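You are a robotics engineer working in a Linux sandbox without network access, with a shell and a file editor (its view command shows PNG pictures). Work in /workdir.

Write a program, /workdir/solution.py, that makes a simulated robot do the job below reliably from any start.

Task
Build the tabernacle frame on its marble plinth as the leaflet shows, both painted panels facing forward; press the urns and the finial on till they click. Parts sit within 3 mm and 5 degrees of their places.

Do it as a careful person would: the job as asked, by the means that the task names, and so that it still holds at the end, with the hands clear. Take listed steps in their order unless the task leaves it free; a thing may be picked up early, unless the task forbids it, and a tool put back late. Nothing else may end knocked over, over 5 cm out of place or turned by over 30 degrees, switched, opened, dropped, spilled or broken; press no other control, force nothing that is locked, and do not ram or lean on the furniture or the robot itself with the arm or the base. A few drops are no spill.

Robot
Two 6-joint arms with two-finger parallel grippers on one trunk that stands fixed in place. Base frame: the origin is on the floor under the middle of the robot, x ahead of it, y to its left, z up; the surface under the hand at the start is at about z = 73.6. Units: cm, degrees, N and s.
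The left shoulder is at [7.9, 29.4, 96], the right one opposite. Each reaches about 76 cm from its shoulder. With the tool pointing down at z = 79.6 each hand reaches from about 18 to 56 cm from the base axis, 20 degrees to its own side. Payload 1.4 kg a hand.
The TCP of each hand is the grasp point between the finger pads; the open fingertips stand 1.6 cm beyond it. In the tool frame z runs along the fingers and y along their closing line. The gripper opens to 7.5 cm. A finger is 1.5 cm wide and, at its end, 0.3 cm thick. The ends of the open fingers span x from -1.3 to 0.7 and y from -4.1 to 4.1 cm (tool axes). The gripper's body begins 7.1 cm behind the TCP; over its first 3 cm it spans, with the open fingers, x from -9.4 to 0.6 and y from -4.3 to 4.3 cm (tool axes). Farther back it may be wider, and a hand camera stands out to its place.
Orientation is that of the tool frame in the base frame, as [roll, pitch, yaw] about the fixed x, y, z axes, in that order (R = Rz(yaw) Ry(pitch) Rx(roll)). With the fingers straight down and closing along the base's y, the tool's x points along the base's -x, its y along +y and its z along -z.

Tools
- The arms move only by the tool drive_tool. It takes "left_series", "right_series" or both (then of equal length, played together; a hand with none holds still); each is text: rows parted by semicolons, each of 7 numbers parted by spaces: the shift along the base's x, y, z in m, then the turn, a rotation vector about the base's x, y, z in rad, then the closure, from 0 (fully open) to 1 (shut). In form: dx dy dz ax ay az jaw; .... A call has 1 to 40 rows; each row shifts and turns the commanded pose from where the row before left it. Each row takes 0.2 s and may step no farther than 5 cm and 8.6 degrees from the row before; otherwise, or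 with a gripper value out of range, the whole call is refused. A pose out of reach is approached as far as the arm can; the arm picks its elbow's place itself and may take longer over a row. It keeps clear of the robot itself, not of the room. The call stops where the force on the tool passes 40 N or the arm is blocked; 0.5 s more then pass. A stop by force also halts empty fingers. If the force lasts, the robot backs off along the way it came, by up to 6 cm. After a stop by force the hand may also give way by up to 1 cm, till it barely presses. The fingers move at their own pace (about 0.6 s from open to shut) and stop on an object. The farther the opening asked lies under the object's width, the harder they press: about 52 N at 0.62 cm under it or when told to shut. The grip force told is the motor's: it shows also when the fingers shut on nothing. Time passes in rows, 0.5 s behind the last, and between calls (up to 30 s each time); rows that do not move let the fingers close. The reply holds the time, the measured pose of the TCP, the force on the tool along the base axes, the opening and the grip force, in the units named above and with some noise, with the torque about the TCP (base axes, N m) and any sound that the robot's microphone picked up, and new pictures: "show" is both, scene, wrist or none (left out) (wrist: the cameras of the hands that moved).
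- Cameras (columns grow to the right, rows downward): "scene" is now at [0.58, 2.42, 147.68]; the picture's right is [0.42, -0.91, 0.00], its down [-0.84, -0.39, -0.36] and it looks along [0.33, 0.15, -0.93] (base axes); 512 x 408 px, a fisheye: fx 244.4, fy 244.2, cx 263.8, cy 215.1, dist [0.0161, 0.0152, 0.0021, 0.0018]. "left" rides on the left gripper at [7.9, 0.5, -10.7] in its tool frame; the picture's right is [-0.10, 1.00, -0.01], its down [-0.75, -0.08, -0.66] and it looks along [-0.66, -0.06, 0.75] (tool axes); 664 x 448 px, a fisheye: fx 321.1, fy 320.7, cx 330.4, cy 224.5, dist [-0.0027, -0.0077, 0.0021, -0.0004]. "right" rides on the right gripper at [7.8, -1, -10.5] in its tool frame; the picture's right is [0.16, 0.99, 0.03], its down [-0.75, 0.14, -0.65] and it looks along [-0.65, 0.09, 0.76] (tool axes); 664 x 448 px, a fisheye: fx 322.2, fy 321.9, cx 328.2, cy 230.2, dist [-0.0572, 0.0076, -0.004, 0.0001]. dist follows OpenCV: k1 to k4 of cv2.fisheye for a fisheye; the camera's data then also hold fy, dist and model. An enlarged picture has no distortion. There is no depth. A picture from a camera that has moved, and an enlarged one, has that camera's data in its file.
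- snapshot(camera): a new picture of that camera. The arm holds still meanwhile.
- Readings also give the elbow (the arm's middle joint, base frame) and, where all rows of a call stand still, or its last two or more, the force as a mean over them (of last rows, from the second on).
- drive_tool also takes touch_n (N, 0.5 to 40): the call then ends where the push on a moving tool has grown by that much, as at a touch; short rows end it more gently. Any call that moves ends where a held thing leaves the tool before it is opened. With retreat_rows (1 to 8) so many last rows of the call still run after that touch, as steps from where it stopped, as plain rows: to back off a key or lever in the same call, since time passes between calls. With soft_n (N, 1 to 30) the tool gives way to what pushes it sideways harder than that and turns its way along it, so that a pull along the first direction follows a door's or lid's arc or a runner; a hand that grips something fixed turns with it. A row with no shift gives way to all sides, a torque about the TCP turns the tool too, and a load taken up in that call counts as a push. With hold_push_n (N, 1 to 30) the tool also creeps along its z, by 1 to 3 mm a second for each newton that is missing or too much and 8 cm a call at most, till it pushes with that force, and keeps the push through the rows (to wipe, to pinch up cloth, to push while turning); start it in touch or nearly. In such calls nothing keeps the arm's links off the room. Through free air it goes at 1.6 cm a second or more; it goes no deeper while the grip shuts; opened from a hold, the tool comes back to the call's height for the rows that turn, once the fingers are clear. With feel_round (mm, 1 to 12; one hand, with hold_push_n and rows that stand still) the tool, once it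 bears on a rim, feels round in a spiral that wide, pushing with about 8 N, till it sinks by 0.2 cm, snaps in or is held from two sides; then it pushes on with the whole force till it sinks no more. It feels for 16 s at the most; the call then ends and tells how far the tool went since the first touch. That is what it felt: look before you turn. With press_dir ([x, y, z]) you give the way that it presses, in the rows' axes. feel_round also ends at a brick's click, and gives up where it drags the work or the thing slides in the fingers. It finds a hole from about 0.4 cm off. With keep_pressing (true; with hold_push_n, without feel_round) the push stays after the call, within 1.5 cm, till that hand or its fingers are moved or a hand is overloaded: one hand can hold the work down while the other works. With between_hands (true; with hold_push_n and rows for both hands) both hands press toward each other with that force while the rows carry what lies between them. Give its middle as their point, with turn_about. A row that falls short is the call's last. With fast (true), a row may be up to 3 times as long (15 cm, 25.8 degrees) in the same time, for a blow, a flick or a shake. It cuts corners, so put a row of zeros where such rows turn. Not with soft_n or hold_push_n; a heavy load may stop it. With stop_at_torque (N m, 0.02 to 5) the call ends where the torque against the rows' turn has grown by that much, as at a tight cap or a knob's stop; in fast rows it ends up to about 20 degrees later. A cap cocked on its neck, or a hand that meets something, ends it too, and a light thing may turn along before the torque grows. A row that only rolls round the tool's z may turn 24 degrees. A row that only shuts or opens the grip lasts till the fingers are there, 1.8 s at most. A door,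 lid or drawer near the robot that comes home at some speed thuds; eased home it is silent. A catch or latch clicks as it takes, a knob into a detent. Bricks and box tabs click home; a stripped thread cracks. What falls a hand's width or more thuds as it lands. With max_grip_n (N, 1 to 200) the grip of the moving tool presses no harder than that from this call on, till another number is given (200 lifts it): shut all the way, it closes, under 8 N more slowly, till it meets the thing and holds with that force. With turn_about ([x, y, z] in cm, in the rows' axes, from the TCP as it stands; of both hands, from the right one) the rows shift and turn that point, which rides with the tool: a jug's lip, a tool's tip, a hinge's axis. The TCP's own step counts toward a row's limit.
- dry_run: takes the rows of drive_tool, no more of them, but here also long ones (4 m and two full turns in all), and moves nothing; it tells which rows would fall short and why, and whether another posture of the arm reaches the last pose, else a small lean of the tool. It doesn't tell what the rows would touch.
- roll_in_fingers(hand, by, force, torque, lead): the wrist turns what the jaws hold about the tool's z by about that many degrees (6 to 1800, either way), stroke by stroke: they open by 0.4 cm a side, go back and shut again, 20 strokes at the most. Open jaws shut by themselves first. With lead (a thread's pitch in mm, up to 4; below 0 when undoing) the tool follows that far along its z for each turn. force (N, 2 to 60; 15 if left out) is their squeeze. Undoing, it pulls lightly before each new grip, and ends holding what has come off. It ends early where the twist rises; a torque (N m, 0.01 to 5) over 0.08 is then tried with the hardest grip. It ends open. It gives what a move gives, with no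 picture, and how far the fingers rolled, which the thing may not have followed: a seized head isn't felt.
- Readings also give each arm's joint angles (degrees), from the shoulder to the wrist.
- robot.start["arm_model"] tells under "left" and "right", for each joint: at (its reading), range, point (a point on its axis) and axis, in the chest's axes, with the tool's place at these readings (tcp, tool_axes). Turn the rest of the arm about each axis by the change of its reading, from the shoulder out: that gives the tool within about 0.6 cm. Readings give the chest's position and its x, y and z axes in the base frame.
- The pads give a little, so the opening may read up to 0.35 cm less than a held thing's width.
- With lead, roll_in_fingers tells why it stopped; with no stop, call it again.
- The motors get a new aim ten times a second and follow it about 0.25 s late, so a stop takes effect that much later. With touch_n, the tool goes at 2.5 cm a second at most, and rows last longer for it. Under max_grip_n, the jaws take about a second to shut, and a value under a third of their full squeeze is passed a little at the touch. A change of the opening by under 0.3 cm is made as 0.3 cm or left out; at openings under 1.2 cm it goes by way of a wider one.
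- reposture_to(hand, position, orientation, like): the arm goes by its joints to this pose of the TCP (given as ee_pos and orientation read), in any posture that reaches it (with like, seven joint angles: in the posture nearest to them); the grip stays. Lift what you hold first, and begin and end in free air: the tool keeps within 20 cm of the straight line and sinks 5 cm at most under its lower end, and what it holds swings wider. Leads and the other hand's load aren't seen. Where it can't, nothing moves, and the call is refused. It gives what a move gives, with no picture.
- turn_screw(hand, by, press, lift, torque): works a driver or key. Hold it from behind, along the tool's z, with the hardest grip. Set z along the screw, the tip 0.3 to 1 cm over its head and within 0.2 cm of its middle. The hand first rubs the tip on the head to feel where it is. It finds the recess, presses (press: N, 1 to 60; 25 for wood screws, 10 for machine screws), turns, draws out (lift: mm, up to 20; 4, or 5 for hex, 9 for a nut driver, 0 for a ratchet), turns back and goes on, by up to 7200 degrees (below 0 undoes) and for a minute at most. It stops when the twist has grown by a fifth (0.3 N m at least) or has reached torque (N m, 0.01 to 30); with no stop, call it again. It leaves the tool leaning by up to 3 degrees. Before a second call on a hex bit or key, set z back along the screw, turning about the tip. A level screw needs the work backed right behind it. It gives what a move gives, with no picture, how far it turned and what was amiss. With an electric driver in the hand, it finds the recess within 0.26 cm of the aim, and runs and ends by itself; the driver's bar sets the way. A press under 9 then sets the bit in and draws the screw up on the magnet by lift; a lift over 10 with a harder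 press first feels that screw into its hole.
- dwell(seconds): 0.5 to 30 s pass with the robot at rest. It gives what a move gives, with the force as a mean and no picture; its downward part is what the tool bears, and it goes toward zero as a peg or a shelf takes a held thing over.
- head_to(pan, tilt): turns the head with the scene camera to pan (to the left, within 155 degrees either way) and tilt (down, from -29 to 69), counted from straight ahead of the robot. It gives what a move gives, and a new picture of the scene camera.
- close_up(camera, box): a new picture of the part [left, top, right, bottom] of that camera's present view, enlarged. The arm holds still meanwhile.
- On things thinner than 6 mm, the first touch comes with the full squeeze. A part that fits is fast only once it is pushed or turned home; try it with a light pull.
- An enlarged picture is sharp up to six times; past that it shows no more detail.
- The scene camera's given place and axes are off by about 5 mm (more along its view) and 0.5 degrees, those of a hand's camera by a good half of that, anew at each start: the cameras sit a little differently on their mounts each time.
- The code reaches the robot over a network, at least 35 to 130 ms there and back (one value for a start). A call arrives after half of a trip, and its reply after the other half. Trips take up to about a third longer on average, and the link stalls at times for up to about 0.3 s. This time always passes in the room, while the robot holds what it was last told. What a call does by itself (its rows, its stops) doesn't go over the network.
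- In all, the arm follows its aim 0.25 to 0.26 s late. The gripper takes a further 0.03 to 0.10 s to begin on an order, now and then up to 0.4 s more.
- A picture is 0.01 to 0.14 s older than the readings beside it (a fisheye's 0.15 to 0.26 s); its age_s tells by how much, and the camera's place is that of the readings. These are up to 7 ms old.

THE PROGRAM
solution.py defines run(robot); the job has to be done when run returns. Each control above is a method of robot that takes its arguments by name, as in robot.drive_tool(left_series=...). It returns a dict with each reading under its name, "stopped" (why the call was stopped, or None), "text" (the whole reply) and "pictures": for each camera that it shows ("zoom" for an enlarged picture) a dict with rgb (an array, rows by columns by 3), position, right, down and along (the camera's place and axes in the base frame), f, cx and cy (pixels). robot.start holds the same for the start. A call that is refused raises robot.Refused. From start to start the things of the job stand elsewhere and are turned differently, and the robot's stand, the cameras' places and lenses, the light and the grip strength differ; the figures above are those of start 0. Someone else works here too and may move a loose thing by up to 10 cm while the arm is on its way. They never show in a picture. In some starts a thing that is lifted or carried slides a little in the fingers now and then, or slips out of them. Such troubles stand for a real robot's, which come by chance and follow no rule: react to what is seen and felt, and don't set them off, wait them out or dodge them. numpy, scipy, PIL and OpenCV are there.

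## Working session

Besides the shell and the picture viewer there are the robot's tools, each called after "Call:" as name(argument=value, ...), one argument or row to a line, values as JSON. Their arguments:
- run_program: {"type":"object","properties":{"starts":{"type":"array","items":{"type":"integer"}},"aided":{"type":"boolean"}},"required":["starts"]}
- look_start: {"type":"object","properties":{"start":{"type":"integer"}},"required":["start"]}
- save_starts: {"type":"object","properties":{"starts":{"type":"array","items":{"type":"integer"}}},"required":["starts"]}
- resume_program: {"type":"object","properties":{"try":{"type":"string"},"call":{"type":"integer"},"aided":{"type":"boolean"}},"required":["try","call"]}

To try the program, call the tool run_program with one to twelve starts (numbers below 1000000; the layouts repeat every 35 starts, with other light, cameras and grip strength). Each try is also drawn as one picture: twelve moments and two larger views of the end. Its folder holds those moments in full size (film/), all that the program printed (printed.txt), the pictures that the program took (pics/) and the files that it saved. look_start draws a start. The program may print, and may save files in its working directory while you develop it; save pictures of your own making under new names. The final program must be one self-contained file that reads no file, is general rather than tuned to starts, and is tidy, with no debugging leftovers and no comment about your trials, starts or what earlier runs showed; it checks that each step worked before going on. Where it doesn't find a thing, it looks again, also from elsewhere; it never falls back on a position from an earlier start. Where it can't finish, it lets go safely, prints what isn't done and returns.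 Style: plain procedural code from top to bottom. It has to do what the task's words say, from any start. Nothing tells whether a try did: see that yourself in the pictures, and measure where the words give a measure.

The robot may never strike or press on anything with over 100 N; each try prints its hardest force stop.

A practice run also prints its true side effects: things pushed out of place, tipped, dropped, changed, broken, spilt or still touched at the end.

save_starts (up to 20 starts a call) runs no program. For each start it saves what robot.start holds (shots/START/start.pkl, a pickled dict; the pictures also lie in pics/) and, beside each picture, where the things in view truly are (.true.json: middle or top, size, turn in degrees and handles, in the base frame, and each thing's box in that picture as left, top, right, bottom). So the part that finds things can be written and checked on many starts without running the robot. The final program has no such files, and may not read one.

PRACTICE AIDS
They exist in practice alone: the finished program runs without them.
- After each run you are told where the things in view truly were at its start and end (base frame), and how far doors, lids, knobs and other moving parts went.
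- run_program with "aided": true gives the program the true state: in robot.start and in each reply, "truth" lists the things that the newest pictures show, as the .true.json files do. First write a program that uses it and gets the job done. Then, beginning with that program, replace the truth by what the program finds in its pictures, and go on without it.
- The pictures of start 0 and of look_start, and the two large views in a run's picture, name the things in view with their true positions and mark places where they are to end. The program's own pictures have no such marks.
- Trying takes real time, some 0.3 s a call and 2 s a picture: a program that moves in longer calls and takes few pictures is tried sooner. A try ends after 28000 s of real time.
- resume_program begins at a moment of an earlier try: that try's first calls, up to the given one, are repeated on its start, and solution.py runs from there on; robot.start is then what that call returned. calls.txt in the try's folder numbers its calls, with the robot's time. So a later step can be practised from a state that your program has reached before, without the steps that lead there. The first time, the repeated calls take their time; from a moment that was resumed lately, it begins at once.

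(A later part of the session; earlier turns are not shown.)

```bash
cd /workdir && cat src/00_head.py src/25_kit.py src/40_fit.py; cat exp/dbg.py exp/e3.py; cat tools/lg.sh tools/tr.py tools/pics.py
```

```text
"""Build the tabernacle frame on its plinth with two soft arms.

Lengths are in cm and angles in degrees. A pose is a 4 x 4 matrix in the base frame.
"""
import itertools
import re

import cv2
import numpy as np
from scipy import ndimage
from scipy.optimize import least_squares
from scipy.sparse.csgraph import dijkstra
from scipy.spatial import ConvexHull, cKDTree
from scipy.spatial.distance import cdist
from scipy.spatial.transform import Rotation


# ---------------------------------------------------------------- the kit
# Nominal sizes. Each part's origin is the middle of its foot, x runs along the frame, -y is the front.

ENDS = (-1, 1)
SPAN, URN_SPAN, TENON_SPAN, HOLE = 7.5, 8.3, 3.4, 0.44


def peg(foot, top, x=0.0):
    return turned([(0.4, foot), (0.4, top - 0.265), (0.245, top)], PLAIN, x)


def painting(wide, forward, foot, top, paint):
    corners = [(-wide / 2, -forward, foot), (wide / 2, -forward, foot), (wide / 2, -forward, top), (-wide / 2, -forward, top)]
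    return piece(patches=marking(corners, -Y, paint)['patches'])


def kit_pieces():
    gable = [(6.4, 0), (6.4, 0.7), (1.05, 3.6), (-1.05, 3.6), (-6.4, 0.7), (-6.4, 0)]
    field = [(4.72, 0.63), (0.3, 2.95), (-0.3, 2.95), (-4.72, 0.63)]
    return {
        'plinth': [block(22, 7.5, 0, 2, MARBLE, 0.05), marking(rectangle(10.94, 0.87, 2), Z)]
        + [block(1.25, 1.25, 2, 3.2, PLAIN, 0.12, end * SPAN) for end in ENDS],
        'landscape': [block(10.6, 1, 0, 13.1, GOLD, 0.05), painting(9.6, 0.5, 2.5, 12.6, PLAIN),
                      painting(8.6, 0.5, 10.2, 12.2, SKY)],
        'sill': [block(20.6, 5.2, 0, 1.2, GOLD, 0.1), marking(rectangle(10.84, 1.19, 1.2), Z)]
        + [bore(HOLE, 1.2, end * SPAN) for end in ENDS] + [bore(HOLE, 0, end * SPAN, -1) for end in ENDS],
        'cornice': [block(21.4, 5.6, 0, 1, GOLD, 0.1)]
        + [block(0.8, 0.8, 1, 1.8, PLAIN, 0.12, end * TENON_SPAN) for end in ENDS]
        + [bore(HOLE, 1, end * URN_SPAN) for end in ENDS] + [bore(HOLE, 0, end * URN_SPAN, -1) for end in ENDS],
        'frieze': [block(19, 3.8, 0, 2.2, BLUE, 0.1)] + [peg(2.2, 4.1, end * URN_SPAN) for end in ENDS]
        + [bore(HOLE, 0, end * SPAN, -1) for end in ENDS] + [painting(19, end * 1.9, 0, 2.2, PLAIN) for end in ENDS],
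        'pediment': [prism([(x, 1.2, z) for x, z in gable], -2.4 * Y, GOLD, 0.08), peg(3.6, 4.5)]
        + [marking([(x, end * 1.21, z) for x, z in field], end * Y, BLUE) for end in ENDS],
        'apron': [block(10.8, 0.8, 0, 3.55, GOLD, 0.05), painting(10.4, 0.4, 0.2, 3.35, BLUE)],
        'column': [turned([(1.06, 0), (0.92, 9.2)], RED), peg(9.2, 11.7), bore(HOLE, 0, up=-1)],
        'pedestal': [block(3.8, 3.8, 0, 3, BLUE, 0.1), peg(3, 5)]
        + [marking([1.91 * n + 1.5 * Z + 1.15 * v for v in (Z, np.cross(Z, n), -Z, np.cross(n, Z))], n, GOLD)
           for n in compass(4)],
        'capital': [turned([(1.03, 0), (1.03, 0.82)], GOLD), block(3, 3, 0.82, 1.6, GOLD, 0.08),
                    bore(HOLE, 1.6), bore(HOLE, 0, up=-1)],
        'base': [turned([(1.52, 0), (1.52, 0.77), (1.3, 0.91), (1.42, 1.23), (1.28, 1.6)], GOLD), peg(1.6, 2.5),
                 bore(HOLE, 0, up=-1)],
        'urn': [turned([(1.04, 0), (1.04, 0.91), (0.85, 1.2), (1.19, 1.9), (1.19, 2.58), (0.69, 2.89), (0.27, 3.5)],
                       GOLD), bore(0.4, 0, up=-1)],
        'finial': [turned([(0.91, 0), (0.91, 0.97), (1, 1.4), (0.86, 2.09), (0.19, 2.97)], RED), bore(0.4, 0, up=-1)],
    }


# How many there are of each kind, and in how many turns about z it looks the same (0: round).
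COUNT = dict(plinth=1, landscape=1, sill=1, cornice=1, frieze=1, pediment=1, apron=1,
             column=2, pedestal=2, capital=2, base=2, urn=2, finial=1)
FOLDS = dict(plinth=2, landscape=1, sill=2, cornice=2, frieze=2, pediment=2, apron=1,
             column=0, pedestal=4, capital=4, base=0, urn=0, finial=0)

# The turns from upright in which each kind can rest, the likeliest first.
RESTS = dict(plinth=[0 * X], landscape=[0 * X, 90 * X, -90 * X], sill=[0 * X, 180 * X, 90 * X],
             cornice=[0 * X, 90 * X, 162 * X], frieze=[0 * X, 90 * X], pediment=[0 * X, 90 * X],
             apron=[0 * X, 90 * X, -90 * X], column=[0 * X, 91 * Y], pedestal=[0 * X, 90 * Y],
             capital=[0 * X, 180 * Y, 90 * Y], base=[0 * X, 92 * Y, 139 * Y], urn=[86 * Y, 0 * X],
             finial=[86 * Y, 0 * X])

MAT_SIZE, MAT_THICKNESS, MAT_BORDER = np.array([105.7, 53.7]), 0.83, 0.5


def mat_pieces():
    racks = [block(1.31, 0.74, 0, high, PLAIN, 0, x + i * span, y + j * gap)
             for x, y, span, gap, high in ((0, 3.03, 4, 0.84, 1), (32.95, 3.52, 3.8, 0.93, 1.6))
             for i in ENDS for j in ENDS]
    studs = [block(0.6, 0.6, 0, 0.65, PLAIN, 0.15, x, -4.73) for x in (27.47, 34.45)]
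    border = marking(rectangle(*MAT_SIZE - 2 * MAT_BORDER, 0), Z)
    return [block(*MAT_SIZE, -MAT_THICKNESS, 0, PLAIN), border], racks + studs


def bulk(*boxes):
    """A shape that only hides and collides, from boxes given by their ranges in x, y and z."""
    return shape([piece([np.array(list(itertools.product(*box)), float) for box in boxes])])


def furnish(world):
    """Build the shapes at the world's scale, and put the fixtures where the mat is."""
    scale, mat, at = world['scale'], world['mat'], world['mat']['pose']
    world['shapes'] = {kind: shape(pieces, scale) for kind, pieces in kit_pieces().items()}
    for part in world['parts']:
        part['shape'] = world['shapes'][part['kind']]
    mat['shape'], racks = (shape(pieces, scale) for pieces in mat_pieces())
    mat['shape']['edges'] = mat['shape']['edges'][::7]
    world['racks'] = {'shape': racks, 'pose': at}
    wedge = [(x, y, z) for x in (-21.1, 21.1) for y, z in ((-0.2, 0), (16.5, 0), (14.8, 26.6), (16.5, 26.6))]
    world['easel'] = {'shape': shape([piece([np.array(wedge)])]), 'pose': at @ shift(7.2 * scale * Y)}
    crossbar = {'shape': bulk(((-10, 17), (-43, 43), (78, 86.3))), 'pose': np.eye(4)}
    world['fixtures'] = [world['racks'], world['easel'], crossbar]
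    world['table'] = {'shape': bulk(((-150, 150), (-45, 90), (-20, -MAT_THICKNESS * scale))), 'pose': at}
    left, rear, right = -MAT_SIZE[0] * scale / 2 - 10, MAT_SIZE[1] * scale / 2 + 4, world['wall'] * scale
    beyond = [((right, 150), (-120, 60), (-20, 150)), ((-100, 100), (rear, 90), (-20, 150)),
              ((-150, left), (0, 60), (-20, 40)), ((-150, left), (-45, 0), (-20, 4))]
    mast = {'shape': bulk(((-14, 0), (-6, 6), (80, 160)), ((-14, 7), (-9, 9), (138, 160))), 'pose': np.eye(4)}
    world['room'] = [world['table'], mast] + [{'shape': bulk(box), 'pose': at} for box in beyond]


def rescale(world, ratio):
    """Grow the world about the scene camera, which sees no difference."""
    eye = world['scene']['pose'][:3, 3]
    for item in world['parts'] + [world['mat']] + [seen for arm in world['arms'] for seen in arm['sightings']]:
        item['pose'] = shift((ratio - 1) * (item['pose'][:3, 3] - eye)) @ item['pose']
    world['scale'] *= ratio
    furnish(world)


def blockers(world):
    return world['parts'] + world['fixtures'] + [world['mat']]


def beyond_mat(world, points):
    """How far outside the mat's ends and its long sides the points lie."""
    return np.abs(moved(inverse(world['mat']['pose']), points)[..., :2]) - MAT_SIZE * world['scale'] / 2


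def settled(world, form, axes, place):
    """The pose of a shape let down with its middle over a place, till it touches the mat or the table."""
    at = pose(axes, place - axes @ form['middle'])
    points = moved(at, np.vstack([form['corners'], form['skin'][:, :3]]))
    floor = world['mat']['pose'][2, 3] - MAT_THICKNESS * world['scale'] * (beyond_mat(world, points).max(1) > 0)
    return shift((floor - points[:, 2]).max() * Z) @ at

# ---------------------------------------------------------------- fitting poses to edges

def among(item, items):
    return any(item is other for other in items)


def without(items, *dropped):
    return [item for item in items if not among(item, dropped)]


def freedom(members, centre, shifts, turns, axes=np.eye(3)):
    """Things and cameras that may move as one, by about so many cm along and degrees about the axes."""
    basis = np.zeros((6, 6))
    basis[:3, :3], basis[3:, 3:] = axes * shifts, axes * np.radians(turns)
    return {'members': members, 'centre': np.array(centre), 'basis': basis}


def edge_matches(view, thing, things, spread):
    """For each contour point: how its edge moves with it in pixels per cm, the miss in pixels, and a weight."""
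    points, tangents, weights, ways_out = seen_contour(view, thing, things)
    if len(points) < 5:
        return None
    pixels, normals = pixel_normals(view, points, tangents)
    rates = dot(project(view, points[:, None] + 0.01 * np.eye(3)) - pixels[:, None], normals[:, None]) / 0.01
    blur = np.maximum(spread * length(rates), 0.7)
    offsets, strengths = edge_candidates(view, pixels, normals, min(int(3 * np.median(blur)) + 1, 90))
    likely = strengths / (strengths + 0.06) * np.exp(-0.5 * (offsets / blur[:, None]) ** 2)
    top = np.arange(len(points)), likely.argmax(1)
    close = (strengths[top] > 0) & (np.abs(offsets[top]) < 0.8 + 0.05 * length(rates))
    trust = weights * likely[top] / (likely.sum(1) + 0.15) / (0.25 + (0.02 * length(rates)) ** 2 + 0.05 * blur ** 2)
    return {'points': points, 'rates': rates, 'misses': offsets[top], 'trust': trust / 10,
            'shown': weights.sum(), 'matched': weights @ close}


def fit(views, targets, things, freedoms, spreads):
    """Move the freedoms' members till the targets' contours lie on the views' edges; gives the covariance."""
    amounts = np.zeros(6 * len(freedoms))
    for spread in spreads:
        normal, pull = np.eye(len(amounts)), -amounts
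        for view, thing in itertools.product(views, targets):
            found = edge_matches(view, thing, things, spread)
            if found is not None:
                slopes = np.zeros((len(found['points']), len(amounts)))
                for k, free in enumerate(freedoms):
                    sense = among(thing, free['members']) - among(view['camera'], free['members'])
                    if sense:
                        levers = np.cross(found['points'] - free['centre'], found['rates'])
                        slopes[:, 6 * k:6 * k + 6] = sense * np.hstack([found['rates'], levers]) @ free['basis']
                normal = normal + slopes.T @ (slopes * found['trust'][:, None])
                pull = pull + slopes.T @ (found['trust'] * found['misses'])
        steps = np.linalg.solve(normal, pull)
        amounts = amounts + steps
        for free, step in zip(freedoms, steps.reshape(-1, 6)):
            twist = free['basis'] @ step
            for member in free['members']:
                member['pose'] = shift(twist[:3]) @ turn(np.degrees(twist[3:]), free['centre']) @ member['pose']
            free['centre'] = free['centre'] + twist[:3]
    return inverse(normal)


def agreement(views, targets, things):
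    """The share of the targets' visible contour that lies on edges, and the number of visible samples."""
    found = [edge_matches(view, thing, things, 0.04) for view in views for thing in targets]
    shown = sum(f['shown'] for f in found if f)
    return sum(f['matched'] for f in found if f) / max(shown, 1), shown


def swing_into_line(view, targets, things, degrees):
    """Turn a view's camera by up to so many degrees, till the contours roughly cover the edges."""
    found = group_contour(view, targets, things)
    camera, start, tried = view['camera'], view['camera']['pose'], []
    for roll in 1.5 * np.arange(-(degrees // 1.5), degrees // 1.5 + 1):
        camera['pose'] = start @ turn(roll * Z)
        score, offset = best_shift(view, found, 2, np.radians(degrees) * view['focal'][0])
        right, down = np.degrees(offset / view['focal'])
        tried.append((score, camera['pose'] @ turn([down, -right, 0])))
    camera['pose'] = best(tried)[1]


def group_contour(view, group, things):
    return [np.concatenate(column) for column in zip(*(seen_contour(view, thing, things) for thing in group))]


def slide_into_line(view, group, others, reach, yaws):
    """Slide things on their level, by up to so many cm, till their contours roughly cover the edges."""
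    middle, tried = middle_of(group[0]), []
    pixels = reach * view['focal'][0] / length(middle - eye_of(view))
    for yaw in yaws:
        trial = [dict(thing, pose=turn(yaw * Z, middle) @ thing['pose']) for thing in group]
        score, offset = best_shift(view, group_contour(view, trial, others + trial), int(pixels / 16) + 1, pixels)
        place = on_level(view, project(view, middle) + offset, middle[2])
        tried.append((score, shift(place - middle) @ turn(yaw * Z, middle)))
    for thing in group:
        thing['pose'] = best(tried)[1] @ thing['pose']
# ---- development hooks (not part of the final program)
import pickle,time,traceback
np.set_printoptions(precision=2,suppress=True,linewidth=200)
LOG=open('log.txt','w');T0=time.time();DBG={'calls':0,'truth':None,'t':0,'world':None}
def log(*a): print('%4d %4.0fs'%(DBG['calls'],time.time()-T0),*a,file=LOG,flush=True)
class Spy:
    def __init__(s,r): s.r=r;s.start=r.start;s.Refused=r.Refused
    def __getattr__(s,n):
        f=getattr(s.r,n)
        def g(**k):
            o=f(**k);DBG['calls']+=1
            if o.get('truth'): DBG['truth']=o['truth']
            if n=='head_to': DBG['truth0']=o.get('truth');DBG['head']=o
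            if n=='drive_tool':
                ex=[l for l in o['text'].split('\n') if l and not l.startswith(('t:','left_','right_','chest','head','left joints allow','right joints allow','truth','stops so far'))]
                DBG['text']=[l[:150] for l in o['text'].split('\n') if 'joints allow' in l] if DBG.get('verbose') else ''
                if ex or o['stopped']: log('   !',o['stopped'],[e[:200] for e in ex])
            return o
        return g
def dump(world,name):
    w={k:v for k,v in world.items() if k not in('robot','grips','shapes','fixtures','racks','easel','room','table')};w['overview']={k:v for k,v in w['overview'].items() if k not in('rgb','tones')}
    ps=w['parts']+[w['mat']];sh=[p.pop('shape') for p in ps]
    pickle.dump((w,DBG.get('truth0') if name[0]=='w' else DBG['truth'],DBG['calls']),open(name+'.pkl','wb'))
    for p,s in zip(ps,sh): p['shape']=s
_locate_hand=locate_hand
def locate_hand(world,arm,picture,ignored=()):
    DBG['world']=world
    if 'grips' in world: dump(world,'k%04d'%DBG['calls'])
    arm['trim']=np.eye(4);q=solve_joints(arm,camera_pose(picture)@inverse(arm['mount']))[0];E=true_links(arm,q)[-1]@true_mount(arm)
    v=_locate_hand(world,arm,picture,ignored)
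    log('  look',arm['name'],q.round(),'m%.2f'%v['matched'],'d%.2f a%.2f'%(length(eye_of(v)-E[:3,3]),length(turn_between(E,v['camera']['pose']))))
    return v
_mosaic=mosaic
def mosaic(tiles,*k):
    if 'tiles' not in DBG: DBG['tiles']=1;pickle.dump((DBG['head'],tiles),open('survey.pkl','wb'))
    return _mosaic(tiles,*k)
def restore(robot,path):
    w,DBG['truth0'],DBG['calls']=pickle.load(open('/workdir/runs/'+path+'.pkl','rb'))
    w['robot']=Spy(robot);w.setdefault('ghosts',[]);w.setdefault('failures',[]);furnish(w);w['grips']={k:grips(k,w['shapes'][k],w['scale']) for k in PINCHES};DBG['world']=w;DBG['tiles']=1
    for a in w['arms']: read_arm(a,robot.start);a['aim']=a['read'];a.setdefault('pressed',None)
    return w
def shot(view,things,name):
    if isinstance(view,list): return [shot(v,things,name+'_s'*k) for k,v in enumerate(view)]
    im=np.ascontiguousarray(np.clip(view['rgb']-30,0,255).astype(np.uint8)[...,::-1])
    for t in things:
        p,_,w,_=seen_contour(view,t,blockers(DBG['world']))
        for u,k in zip(project(view,p),w): cv2.circle(im,tuple(np.round(u*8).astype(int)),4,(0,255,0) if k>.5 else (255,0,255),-1,cv2.LINE_AA,3)
    cv2.imwrite('o%04d_%s.jpg'%(DBG['calls'],name),im[::-1,::-1] if view['dist'] is not None else im)
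_see_held=see_held
def see_held(world,arm,view,*a):
    p=arm['held'];h=p['in_hand'];m=-1
    try: m=_see_held(world,arm,view,*a)
    finally: d=p['in_hand']@inverse(h);log('  held',p['kind'],'m%.2f'%m,d[:3,3],turn_between(np.eye(4),d),'w',arm['width'])
    return m
def truth_of(kind):
    return [(t['centre'],t['yaw'],t['tilt'],t['foot_top_z']) for t in DBG['truth'] or [] if kind in t['name']]
_pick_up=pick_up
def pick_up(w,mv):
    log('==',mv['part']['kind'],'%.0f'%mv['cost'],mv['arm']['name'],mv['final'],'w%.1f tilt %.0f %.0f'%(mv['width'],angle(mv['tool'][:3,2],-Z),angle((mv['place']@mv['grip'])[:3,2],-Z)));return _pick_up(w,mv)
_advance=advance
def advance(w,seat):
    dump(w,'w%04d'%DBG['calls']);log('dump',seat[0]);return _advance(w,seat)
import builtins
def print(*a,**k):
    if 'file' not in k:
        log('>>',*a)
        if isinstance(a[-1],ValueError): log('>> CRASH',traceback.format_exc())
    else: builtins.print(*a,**k)
_find_parts=find_parts
def find_parts(w,view):
    n=len(w['parts']);m=missing_kinds(w);_find_parts(w,view)
    log('  find',m if len(m)<6 else len(m),[(p['kind'],round(float(p['score']),2),round(angle(p['pose'][:3,2],Z))) for p in w['parts'][n:]][-6:],'missing',missing_kinds(w));shot(view,w['parts'],'find')
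_press_home=press_home
def press_home(w,p):
    dump(w,'w%04d'%DBG['calls']);log('dump press',p['kind']);return _press_home(w,p)
_drive=drive
def drive(w,arm,readings,touching=False,**o):
    a0=arm['aim']
    try: return _drive(w,arm,readings,touching,**o)
    finally: log('      d',arm['name'][0],'T' if touching else 'F',len(readings),(readings[-1]-a0)[:3,3],'miss',(arm['read']-readings[-1])[:3,3],'%.1f'%length(turn_between(readings[-1],arm['read'])),arm['force'].round(),arm['joints'].round(),DBG.get('text',''))
RESUME=None
_run=run
def run(robot):
    if RESUME:
        w=restore(robot,RESUME);build(w);withdraw(w)
    else: _run(Spy(robot));w=DBG['world']
    log('open',open_seats(w))
    dump(w,'w%04d'%DBG['calls'])
_get_bearings=get_bearings
def get_bearings(w,*a): DBG['world']=w;return _get_bearings(w,*a)
# lg.sh RUN from to [all]
f=/workdir/runs/$1/log.txt
if [ -n "$4" ]; then awk -v a=$2 -v b=$3 '$1>=a && $1<=b' $f | cut -c1-5,11-200; else awk -v a=$2 -v b=$3 '$1>=a && $1<=b' $f | grep -v -e '  d [lr] ' -e '  views' | cut -c1-5,11-200; fi
# tr.py RUN_startS name a b : truth of a thing at each look, with the believed pose of the held part
from dev import *
run,name,a,b=sys.argv[1:5]
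for f in sorted(glob.glob('/workdir/runs/%s/k*.pkl'%run)):
    c=int(f[-8:-4])
    if int(a)<=c<=int(b):
        w,t,_=pickle.load(open(f,'rb'))
        print(c,[(x['centre'],x['yaw'],x['tilt']) for x in t or [] if name in x['name']])
# pics.py RUN_startS call... : raw pictures side by side
from dev import *
run=sys.argv[1];ims=[]
for c in sys.argv[2:]:
    p=pic_at(run,int(c));im=p['rgb'][...,::-1]
    if p.get('dist'): im=im[::-1,::-1]
    if im.shape[0]>450: im=cv2.resize(im,None,fx=448/im.shape[0],fy=448/im.shape[0],interpolation=cv2.INTER_AREA)
    ims.append(label(im,c))
sheet(ims,min(len(ims),int(os.environ.get('C',2))))
```

```bash
cd /workdir/tools && bash lg.sh 033_start25 185 290 | cut -c1-150 | head -120; python tr.py 033_start25 sill 185 290
```

```text
 185    look left [23. 50. 64. 61. 91. 91.] m0.92 d0.03 a0.05
 186    held sill m0.98 [ 0. -0. -0.] [-0. -0. -0.] w 4.85
 186      hov [0. 0. 0.] [-0.21  0.03 -0.11] [0.2 0.1 0. ] sight 59
 188    look left [23. 50. 64. 61. 91. 91.] m0.92 d0.05 a0.02
 189    held sill m0.98 [-0.  0.  0.] [ 0. -0. -0.] w 4.85
 189      hov [0. 0. 0.] [-0.18  0.16  0.05] [ 0.1 -0.5 -0.1] sight 59
 190      low 1.11 [-0.21  0.06  1.85] [-0.1 -0.5 -0.1] [ 4. -2.  5.]
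 193    look left [23. 51. 62. 63. 91. 90.] m0.92 d0.14 a0.10
 194    held sill m0.98 [ 0.  0. -0.] [0. 0. 0.] w 4.85
 194      hov [0.08 0.14 0.  ] [-0.19  0.08 -0.02] [0. 0. 0.] sight 59
 196    look left [23. 51. 62. 63. 91. 90.] m0.90 d0.15 a0.11
 197    held sill m0.98 [0. 0. 0.] [-0. -0.  0.] w 4.85
 197      hov [0.08 0.14 0.  ] [-0.17  0.16 -0.16] [0.1 0.1 0.1] sight 59
 199    look left [23. 51. 61. 63. 91. 90.] m0.90 d0.16 a0.11
 200    held sill m0.97 [-0.  0. -0.] [0. 0. 0.] w 4.85
 200      hov [0.08 0.14 0.  ] [-0.17  0.14 -0.04] [ 0.1 -0.1  0. ] sight 59
 202    look left [22. 51. 62. 63. 91. 90.] m0.91 d0.13 a0.09
 203    held sill m0.97 [ 0. -0. -0.] [0. 0. 0.] w 4.85
 203      hov [0.08 0.14 0.  ] [-0.16  0.23 -0.16] [ 0.  -0.1  0. ] sight 59
 204      low 1.11 [0.08 0.29 1.88] [-0.3 -0.7 -0. ] [ 2. -0.  4.]
 207    look left [23. 51. 61. 63. 91. 90.] m0.94 d0.06 a0.06
 208    held sill m0.98 [-0.  0. -0.] [ 0. -0. -0.] w 4.85
 208      hov [-0.13  0.08  0.  ] [-0.04  0.06 -0.26] [0.1 0.1 0. ] sight 59
 209      low 1.11 [-0.08  0.03  1.85] [ 0.  -0.2 -0.1] [ 5. -1.  4.]
 212    look left [23. 51. 60. 64. 91. 91.] m0.90 d0.16 a0.11
 213    held sill m0.98 [-0.  0. -0.] [ 0. -0.  0.] w 4.85
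 213      hov [-0.08 -0.14  0.  ] [-0.15  0.02  0.24] [-0.1 -0.1  0. ] sight 59
 215    look left [23. 52. 60. 64. 91. 91.] m0.87 d0.23 a0.20
 216    held sill m0.98 [0. 0. 0.] [-0. -0. -0.] w 4.85
 216      hov [-0.08 -0.14  0.  ] [-0.15 -0.01  0.4 ] [-0.2 -0.2  0. ] sight 59
 218    look left [23. 52. 60. 63. 91. 91.] m0.93 d0.06 a0.06
 219    held sill m0.97 [-0. -0. -0.] [ 0.  0. -0.] w 4.85
 219      hov [-0.08 -0.14  0.  ] [-0.16  0.09 -0.19] [ 0.2 -0.   0. ] sight 59
 221    look left [23. 52. 61. 63. 91. 91.] m0.94 d0.08 a0.07
 222    held sill m0.97 [-0. -0.  0.] [-0. -0.  0.] w 4.85
 222      hov [-0.08 -0.14  0.  ] [-0.15  0.2  -0.34] [ 0.2 -0.1 -0. ] sight 59
 223      low 1.11 [-0.17  0.02  1.85] [-0.1 -0.2 -0. ] [ 5. -2.  3.]
 226    look left [23. 53. 58. 65. 91. 91.] m0.84 d0.09 a0.08
 227    held sill m0.98 [-0.  0.  0.] [0. 0. 0.] w 4.85
 227      hov [ 0.13 -0.08  0.  ] [-0.22  0.08  0.51] [-0.1 -0.3  1.4] sight 59
 229    look left [23. 54. 56. 66. 91. 90.] m0.90 d0.19 a0.13
 230    held sill m0.98 [-0.  0. -0.] [-0. -0.  0.] w 4.85
 230      hov [ 0.13 -0.08  0.  ] [-0.3   0.12 -0.05] [0.  0.2 0. ] sight 59
 232    look left [23. 54. 56. 65. 91. 90.] m0.87 d0.25 a0.21
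 233    held sill m0.98 [-0.  0.  0.] [ 0.  0. -0.] w 4.85
 233      hov [ 0.13 -0.08  0.  ] [-0.29  0.17  0.02] [-0.1  0.   0.1] sight 59
 235    look left [23. 55. 55. 66. 91. 90.] m0.83 d0.36 a0.33
 236    held sill m0.98 [-0. -0.  0.] [ 0.  0. -0.] w 4.85
 236      hov [ 0.13 -0.08  0.  ] [-0.33  0.1   0.15] [-0.2 -0.2  0. ] sight 59
 237      low 1.11 [-0.23 -0.02  2.05] [-0.4 -0.3  0. ] [ 6. -2.  5.]
 240    look left [22. 56. 53. 67. 91. 90.] m0.84 d0.33 a0.39
 241    held sill m0.98 [-0. -0. -0.] [ 0. -0. -0.] w 4.85
 241      hov [0.17 0.27 0.  ] [-0.19  0.09  0.02] [0.  0.1 0. ] sight 59
 243    look left [22. 56. 53. 67. 91. 90.] m0.93 d0.08 a0.09
 244    held sill m0.98 [ 0. -0.  0.] [-0. -0.  0.] w 4.85
 244      hov [0.17 0.27 0.  ] [-0.19  0.16 -0.41] [0.4 0.4 0. ] sight 59
 246    look left [23. 56. 53. 67. 91. 90.] m0.91 d0.18 a0.12
 247    held sill m0.98 [-0. -0. -0.] [0. 0. 0.] w 4.85
 247      hov [0.17 0.27 0.  ] [-0.22  0.05  0.09] [ 0.1 -0.3 -0. ] sight 59
 249    look left [22. 56. 53. 66. 91. 90.] m0.93 d0.15 a0.08
 250    held sill m0.98 [ 0. -0. -0.] [-0. -0. -0.] w 4.85
 250      hov [0.17 0.27 0.  ] [-0.21  0.2  -0.22] [ 0.2 -0.3 -0. ] sight 59
 251      low 1.11 [0.   0.48 1.85] [-0.  -0.5  0. ] [ 6. -3.  5.]
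 254    look left [23. 56. 52. 67. 91. 90.] m0.92 d0.07 a0.09
 255    held sill m0.98 [ 0.  0. -0.] [ 0. -0.  0.] w 4.85
 255      hov [-0.05  0.22  0.  ] [-0.02  0.04  0.05] [-0.  0.  0.] sight 59
 256      low 1.11 [-0.02  0.2   1.8 ] [-0.1 -0.2 -0. ] [ 4. -2.  4.]
 259    look left [23. 57. 51. 68. 91. 90.] m0.76 d0.38 a0.33
 260    held sill m0.98 [ 0. -0.  0.] [-0.  0. -0.] w 4.85
 260      hov [0.22 0.05 0.  ] [-0.34  0.13  0.27] [-0.4 -0.3  0. ] sight 59
 262    look left [23. 58. 49. 68. 91. 90.] m0.89 d0.33 a0.22
 263    held sill m0.97 [-0. -0.  0.] [ 0. -0.  0.] w 4.85
 263      hov [0.22 0.05 0.  ] [-0.36  0.12 -0.26] [-0.1  0.2  0.1] sight 59
 265    look left [23. 58. 48. 69. 91. 90.] m0.83 d0.36 a0.22
 266    held sill m0.97 [ 0.  0. -0.] [ 0. -0.  0.] w 4.85
 266      hov [0.22 0.05 0.  ] [-0.28  0.02  0.31] [-0.2 -0.3 -0.6] sight 59
 268    look left [23. 59. 47. 70. 91. 90.] m0.91 d0.28 a0.20
 269    held sill m0.96 [-0.  0. -0.] [ 0.  0. -0.] w 4.85
 269      hov [0.22 0.05 0.  ] [-0.29  0.01 -0.26] [ 0.2  0.2 -0.8] sight 59
 270      low 1.11 [ 0.05 -0.    1.14] [ 0.1  0.  -0.7] [ 5. -2. -0.]
 271      low 0.34 [0.02 0.   0.49] [ 0.1 -0.1 -0.7] [ 4. -2.  0.]
 272      low -0.31 [ 0.24 -0.15  0.45] [-0.2 -0.8 -0.8] [ 1. -0.  1.]
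 273      wig      [ 0.25 -0.14  0.44] [-0.3 -0.9 -0.9] [1. 0. 1.]
 277    look left [23. 58. 44. 73. 91. 90.] m0.69 d0.34 a0.10
 278     seen [ 0.05 -0.09 -0.13 -0.13] [-0.05  0.01 -0.04] [-0.07  0.2   0.61] 2
 278  >> Setback: the sill has fallen off
 288    find ['sill'] [('sill', 0.54, 90)] missing []
 288  dump sill
 288  >> Setback: no hand can bring the sill to its seat
185 [([49.4, 8.3, 82.6], 67.0, 0)]
188 [([49.6, 8.3, 82.9], 67.0, 1)]
193 [([49.8, 8.3, 82.8], 67.0, 0)]
196 [([49.9, 8.3, 82.7], 67.0, 0)]
199 [([49.9, 8.3, 82.8], 67.0, 0)]
202 [([50.0, 8.3, 82.7], 67.0, 0)]
207 [([49.8, 8.1, 82.6], 67.0, 0)]
212 [([49.9, 7.8, 83.0], 67.0, 0)]
215 [([50.1, 7.8, 83.1], 67.0, 0)]
218 [([50.0, 7.8, 82.7], 67.0, 0)]
221 [([50.0, 7.9, 82.5], 67.0, 0)]
226 [([50.4, 7.8, 83.4], 67.0, 0)]
229 [([50.5, 7.7, 82.8], 66.0, 0)]
232 [([50.6, 7.8, 82.8], 66.0, 0)]
235 [([50.8, 7.6, 82.8], 66.0, 0)]
240 [([51.2, 7.9, 82.7], 66.0, 0)]
243 [([51.1, 7.9, 82.4], 66.0, 0)]
246 [([51.2, 7.8, 82.9], 66.0, 0)]
249 [([51.3, 7.9, 82.6], 66.0, 0)]
254 [([51.2, 7.7, 83.0], 66.0, 0)]
259 [([51.5, 7.5, 83.0], 66.0, 0)]
262 [([51.5, 7.4, 82.5], 66.0, 0)]
265 [([51.7, 7.3, 83.1], 66.0, 0)]
268 [([51.7, 7.3, 82.6], 66.0, 0)]
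277 [([56.3, 5.2, 76.6], 67.0, 171)]
```

```bash
cd /workdir/tools && python tr.py 033_start25 plinth 60 290 | awk 'NR%2==1' | cut -c1-60 | tr '\n' ' '; echo; bash lg.sh 033_start25 165 206 all | cut -c1-150; python pics.py 033_start25 185 235
```

```text
62 [([49.2, 8.4, 76.7], -113.0, 0)] 68 [([49.2, 8.4, 76.7], -113.0, 0)] 77 [([49.2, 8.4, 76.7], -113.0, 0)] 81 [([49.2, 8.4, 76.7], -113.0, 0)] 85 [([49.2, 8.4, 76.7], -113.0, 0)] 94 [([49.2, 8.4, 76.7], -113.0, 0)] 103 [([49.2, 8.4, 76.7], -113.0, 0)] 112 [([49.2, 8.4, 76.7], -113.0, 0)] 116 [([49.2, 8.4, 76.7], -113.0, 0)] 124 [([49.2, 8.4, 76.7], -113.0, 0)] 130 [([49.2, 8.4, 76.7], -113.0, 0)] 140 [([49.2, 8.4, 76.7], -113.0, 0)] 146 [([49.2, 8.4, 76.7], -113.0, 0)] 158 [([49.2, 8.4, 76.7], -113.0, 0)] 169 [([49.2, 8.4, 76.7], -113.0, 0)] 176 [([49.2, 8.4, 76.7], -113.0, 0)] 182 [([49.2, 8.4, 76.7], -113.0, 0)] 188 [([49.2, 8.4, 76.7], -113.0, 0)] 196 [([49.2, 8.4, 76.7], -113.0, 0)] 202 [([49.2, 8.4, 76.7], -113.0, 0)] 212 [([49.2, 8.4, 76.7], -113.0, 0)] 218 [([49.2, 8.4, 76.7], -113.0, 0)] 226 [([49.2, 8.4, 76.7], -113.0, 0)] 232 [([49.2, 8.4, 76.7], -113.0, 0)] 240 [([49.2, 8.4, 76.7], -113.0, 0)] 246 [([49.2, 8.4, 76.7], -113.0, 0)] 254 [([49.2, 8.4, 76.7], -113.0, 0)] 262 [([49.2, 8.4, 76.7], -113.0, 0)] 268 [([49.2, 8.4, 76.7], -113.0, 0)] 
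 165        d l F 3 [0. 0. 0.] miss [0.04 0.05 0.01] 0.0 [ 1. -0. -0.] [  1.  55.  71.  49.  91. -92.] 
 166        d l F 7 [0.   0.01 3.5 ] miss [-0.23 -0.06 -0.81] 0.8 [ 3. -0. -2.] [  1.  53.  68.  55.  91. -92.] 
 167        d l F 4 [0.23 0.06 0.81] miss [0.03 0.   0.08] 0.3 [ 0.  0. -2.] [  1.  53.  67.  56.  91. -92.] 
 168        d l F 3 [0. 0. 0.] miss [0. 0. 0.] 0.0 [-0. -0. -2.] [  1.  53.  67.  56.  91. -92.] 
 169    look left [  1.  53.  67.  56.  91. -92.] m0.94 d0.05 a0.14
 170    views [array([  0.98, 340.  ]), array([  0.88, 141.7 ])] [0.92 0.88 0.97] 3
 170    held sill m0.95 [-0.07 -0.03 -0.01] [ 0.   -0.11  0.11] w 4.85
 172        d l F 59 [ -5.77 -26.85   4.67] miss [0.27 0.23 0.69] 1.2 [-4.  2. -0.] [22. 50. 59. 68. 91. 90.] 
 173    look left [22. 50. 59. 67. 91. 90.] m0.92 d0.08 a0.05
 174    views [array([  0.98, 340.  ]), array([  0.99, 190.  ])] [0.95 0.9 ] 2
 174    held sill m0.98 [-0. -0. -0.] [-0.  0. -0.] w 4.85
 175        d l F 13 [-0.29 -0.32 -1.4 ] miss [ 0.01 -0.12  0.12] 0.2 [1. 0. 1.] [23. 49. 64. 62. 91. 90.] 
 176    look left [23. 49. 65. 62. 91. 90.] m0.89 d0.20 a0.12
 177    views [array([  0.98, 340.  ]), array([  0.98, 180.8 ])] [0.94 0.89] 2
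 177    held sill m0.98 [-0.  0. -0.] [ 0.  0. -0.] w 4.85
 178        d l F 13 [ 0.2   0.07 -0.64] miss [-0.05  0.08 -0.1 ] 0.1 [2. 1. 0.] [23. 50. 64. 61. 91. 90.] 
 179    look left [23. 50. 65. 61. 91. 90.] m0.87 d0.20 a0.17
 180    views [array([  0.98, 327.  ]), array([  0.98, 179.5 ])] [0.92 0.89] 2
 180    held sill m0.98 [-0.  0. -0.] [-0.  0. -0.] w 4.85
 180      hov [0. 0. 0.] [-0.18  0.08 -0.02] [ 0.  0. -0.] sight 59
 181        d l F 13 [ 0.11 -0.06  0.03] miss [ 0.05 -0.04  0.14] 0.3 [ 1.  0. -0.] [23. 50. 64. 62. 91. 91.] 
 182    look left [23. 50. 64. 62. 91. 91.] m0.86 d0.23 a0.20
 183    views [array([  0.98, 325.  ]), array([  0.97, 166.9 ])] [0.9  0.86] 2
 183    held sill m0.97 [ 0.  0. -0.] [ 0. -0.  0.] w 4.85
 183      hov [0. 0. 0.] [-0.16  0.03  0.25] [-0.1  0.   0. ] sight 59
 184        d l F 13 [ 0.05 -0.02 -0.1 ] miss [-0.14 -0.04 -0.12] 0.1 [-5.  3.  0.] [23. 50. 64. 61. 91. 91.] 
 185    look left [23. 50. 64. 61. 91. 91.] m0.92 d0.03 a0.05
 186    views [array([  0.98, 324.  ]), array([  0.97, 166.9 ])] [0.9  0.87] 2
 186    held sill m0.98 [ 0. -0. -0.] [-0. -0. -0.] w 4.85
 186      hov [0. 0. 0.] [-0.21  0.03 -0.11] [0.2 0.1 0. ] sight 59
 187        d l F 13 [0.08 0.   0.06] miss [0.13 0.01 0.19] 0.3 [1. 0. 0.] [23. 50. 64. 62. 91. 90.] 
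 188    look left [23. 50. 64. 61. 91. 91.] m0.92 d0.05 a0.02
 189    views [array([  0.98, 340.  ]), array([  0.99, 181.1 ])] [0.94 0.9 ] 2
 189    held sill m0.98 [-0.  0.  0.] [ 0. -0. -0.] w 4.85
 189      hov [0. 0. 0.] [-0.18  0.16  0.05] [ 0.1 -0.5 -0.1] sight 59
 190        d l T 8 [-0.04  0.02 -1.28] miss [-0.03 -0.1   0.74] 0.2 [ 4. -2.  5.] [23. 50. 65. 60. 91. 91.] 
 190      low 1.11 [-0.21  0.06  1.85] [-0.1 -0.5 -0.1] [ 4. -2.  5.]
 191        d l T 7 [ 0.2  -0.15  1.24] miss [-0.14  0.05 -0.29] 0.1 [-5.  2. -1.] [23. 51. 63. 62. 91. 90.] 
 192        d l F 13 [ 0.08  0.14 -0.  ] miss [-0.04 -0.   -0.08] 0.2 [ 1. -0.  0.] [23. 51. 62. 63. 91. 90.] 
 193    look left [23. 51. 62. 63. 91. 90.] m0.92 d0.14 a0.10
 194    views [array([  0.97, 340.  ]), array([  0.99, 182.7 ])] [0.94 0.9 ] 2
 194    held sill m0.98 [ 0.  0. -0.] [0. 0. 0.] w 4.85
 194      hov [0.08 0.14 0.  ] [-0.19  0.08 -0.02] [0. 0. 0.] sight 59
 195        d l F 13 [ 0.11 -0.04  0.01] miss [-0.02  0.05 -0.09] 0.2 [-0.  0. -0.] [23. 51. 61. 63. 91. 90.] 
 196    look left [23. 51. 62. 63. 91. 90.] m0.90 d0.15 a0.11
 197    views [array([  0.97, 340.  ]), array([  0.99, 183.3 ])] [0.93 0.89] 2
 197    held sill m0.98 [0. 0. 0.] [-0. -0.  0.] w 4.85
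 197      hov [0.08 0.14 0.  ] [-0.17  0.16 -0.16] [0.1 0.1 0.1] sight 59
 198        d l F 13 [ 0.06 -0.06  0.08] miss [0.04 0.04 0.04] 0.2 [-1.  0. -0.] [23. 52. 61. 63. 91. 90.] 
 199    look left [23. 51. 61. 63. 91. 90.] m0.90 d0.16 a0.11
 200    views [array([  0.97, 340.  ]), array([  0.97, 183.3 ])] [0.93 0.88] 2
 200    held sill m0.97 [-0.  0. -0.] [0. 0. 0.] w 4.85
 200      hov [0.08 0.14 0.  ] [-0.17  0.14 -0.04] [ 0.1 -0.1  0. ] sight 59
 201        d l F 13 [ 0.08 -0.04  0.06] miss [-0.05  0.08 -0.18] 0.1 [-2.  1. -0.] [22. 52. 61. 63. 91. 90.] 
 202    look left [22. 51. 62. 63. 91. 90.] m0.91 d0.13 a0.09
 203    views [array([  0.97, 340.  ]), array([  0.98, 183.  ])] [0.95 0.9 ] 2
 203    held sill m0.97 [ 0. -0. -0.] [0. 0. 0.] w 4.85
 203      hov [0.08 0.14 0.  ] [-0.16  0.23 -0.16] [ 0.  -0.1  0. ] sight 59
 204        d l T 8 [-0.03  0.03 -1.08] miss [ 0.15 -0.06  0.8 ] 0.6 [ 2. -0.  4.] [22. 51. 63. 61. 91. 90.] 
 204      low 1.11 [0.08 0.29 1.88] [-0.3 -0.7 -0. ] [ 2. -0.  4.]
 205        d l T 7 [ 0.17 -0.23  1.25] miss [0.03 0.01 0.05] 0.4 [-5.  3. -1.] [23. 52. 61. 63. 91. 90.] 
 206        d l F 13 [-0.21 -0.06 -0.  ] miss [-0.02  0.07 -0.21] 0.1 [ 3. -0. -0.] [23. 52. 61. 63. 91. 90.] 
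```

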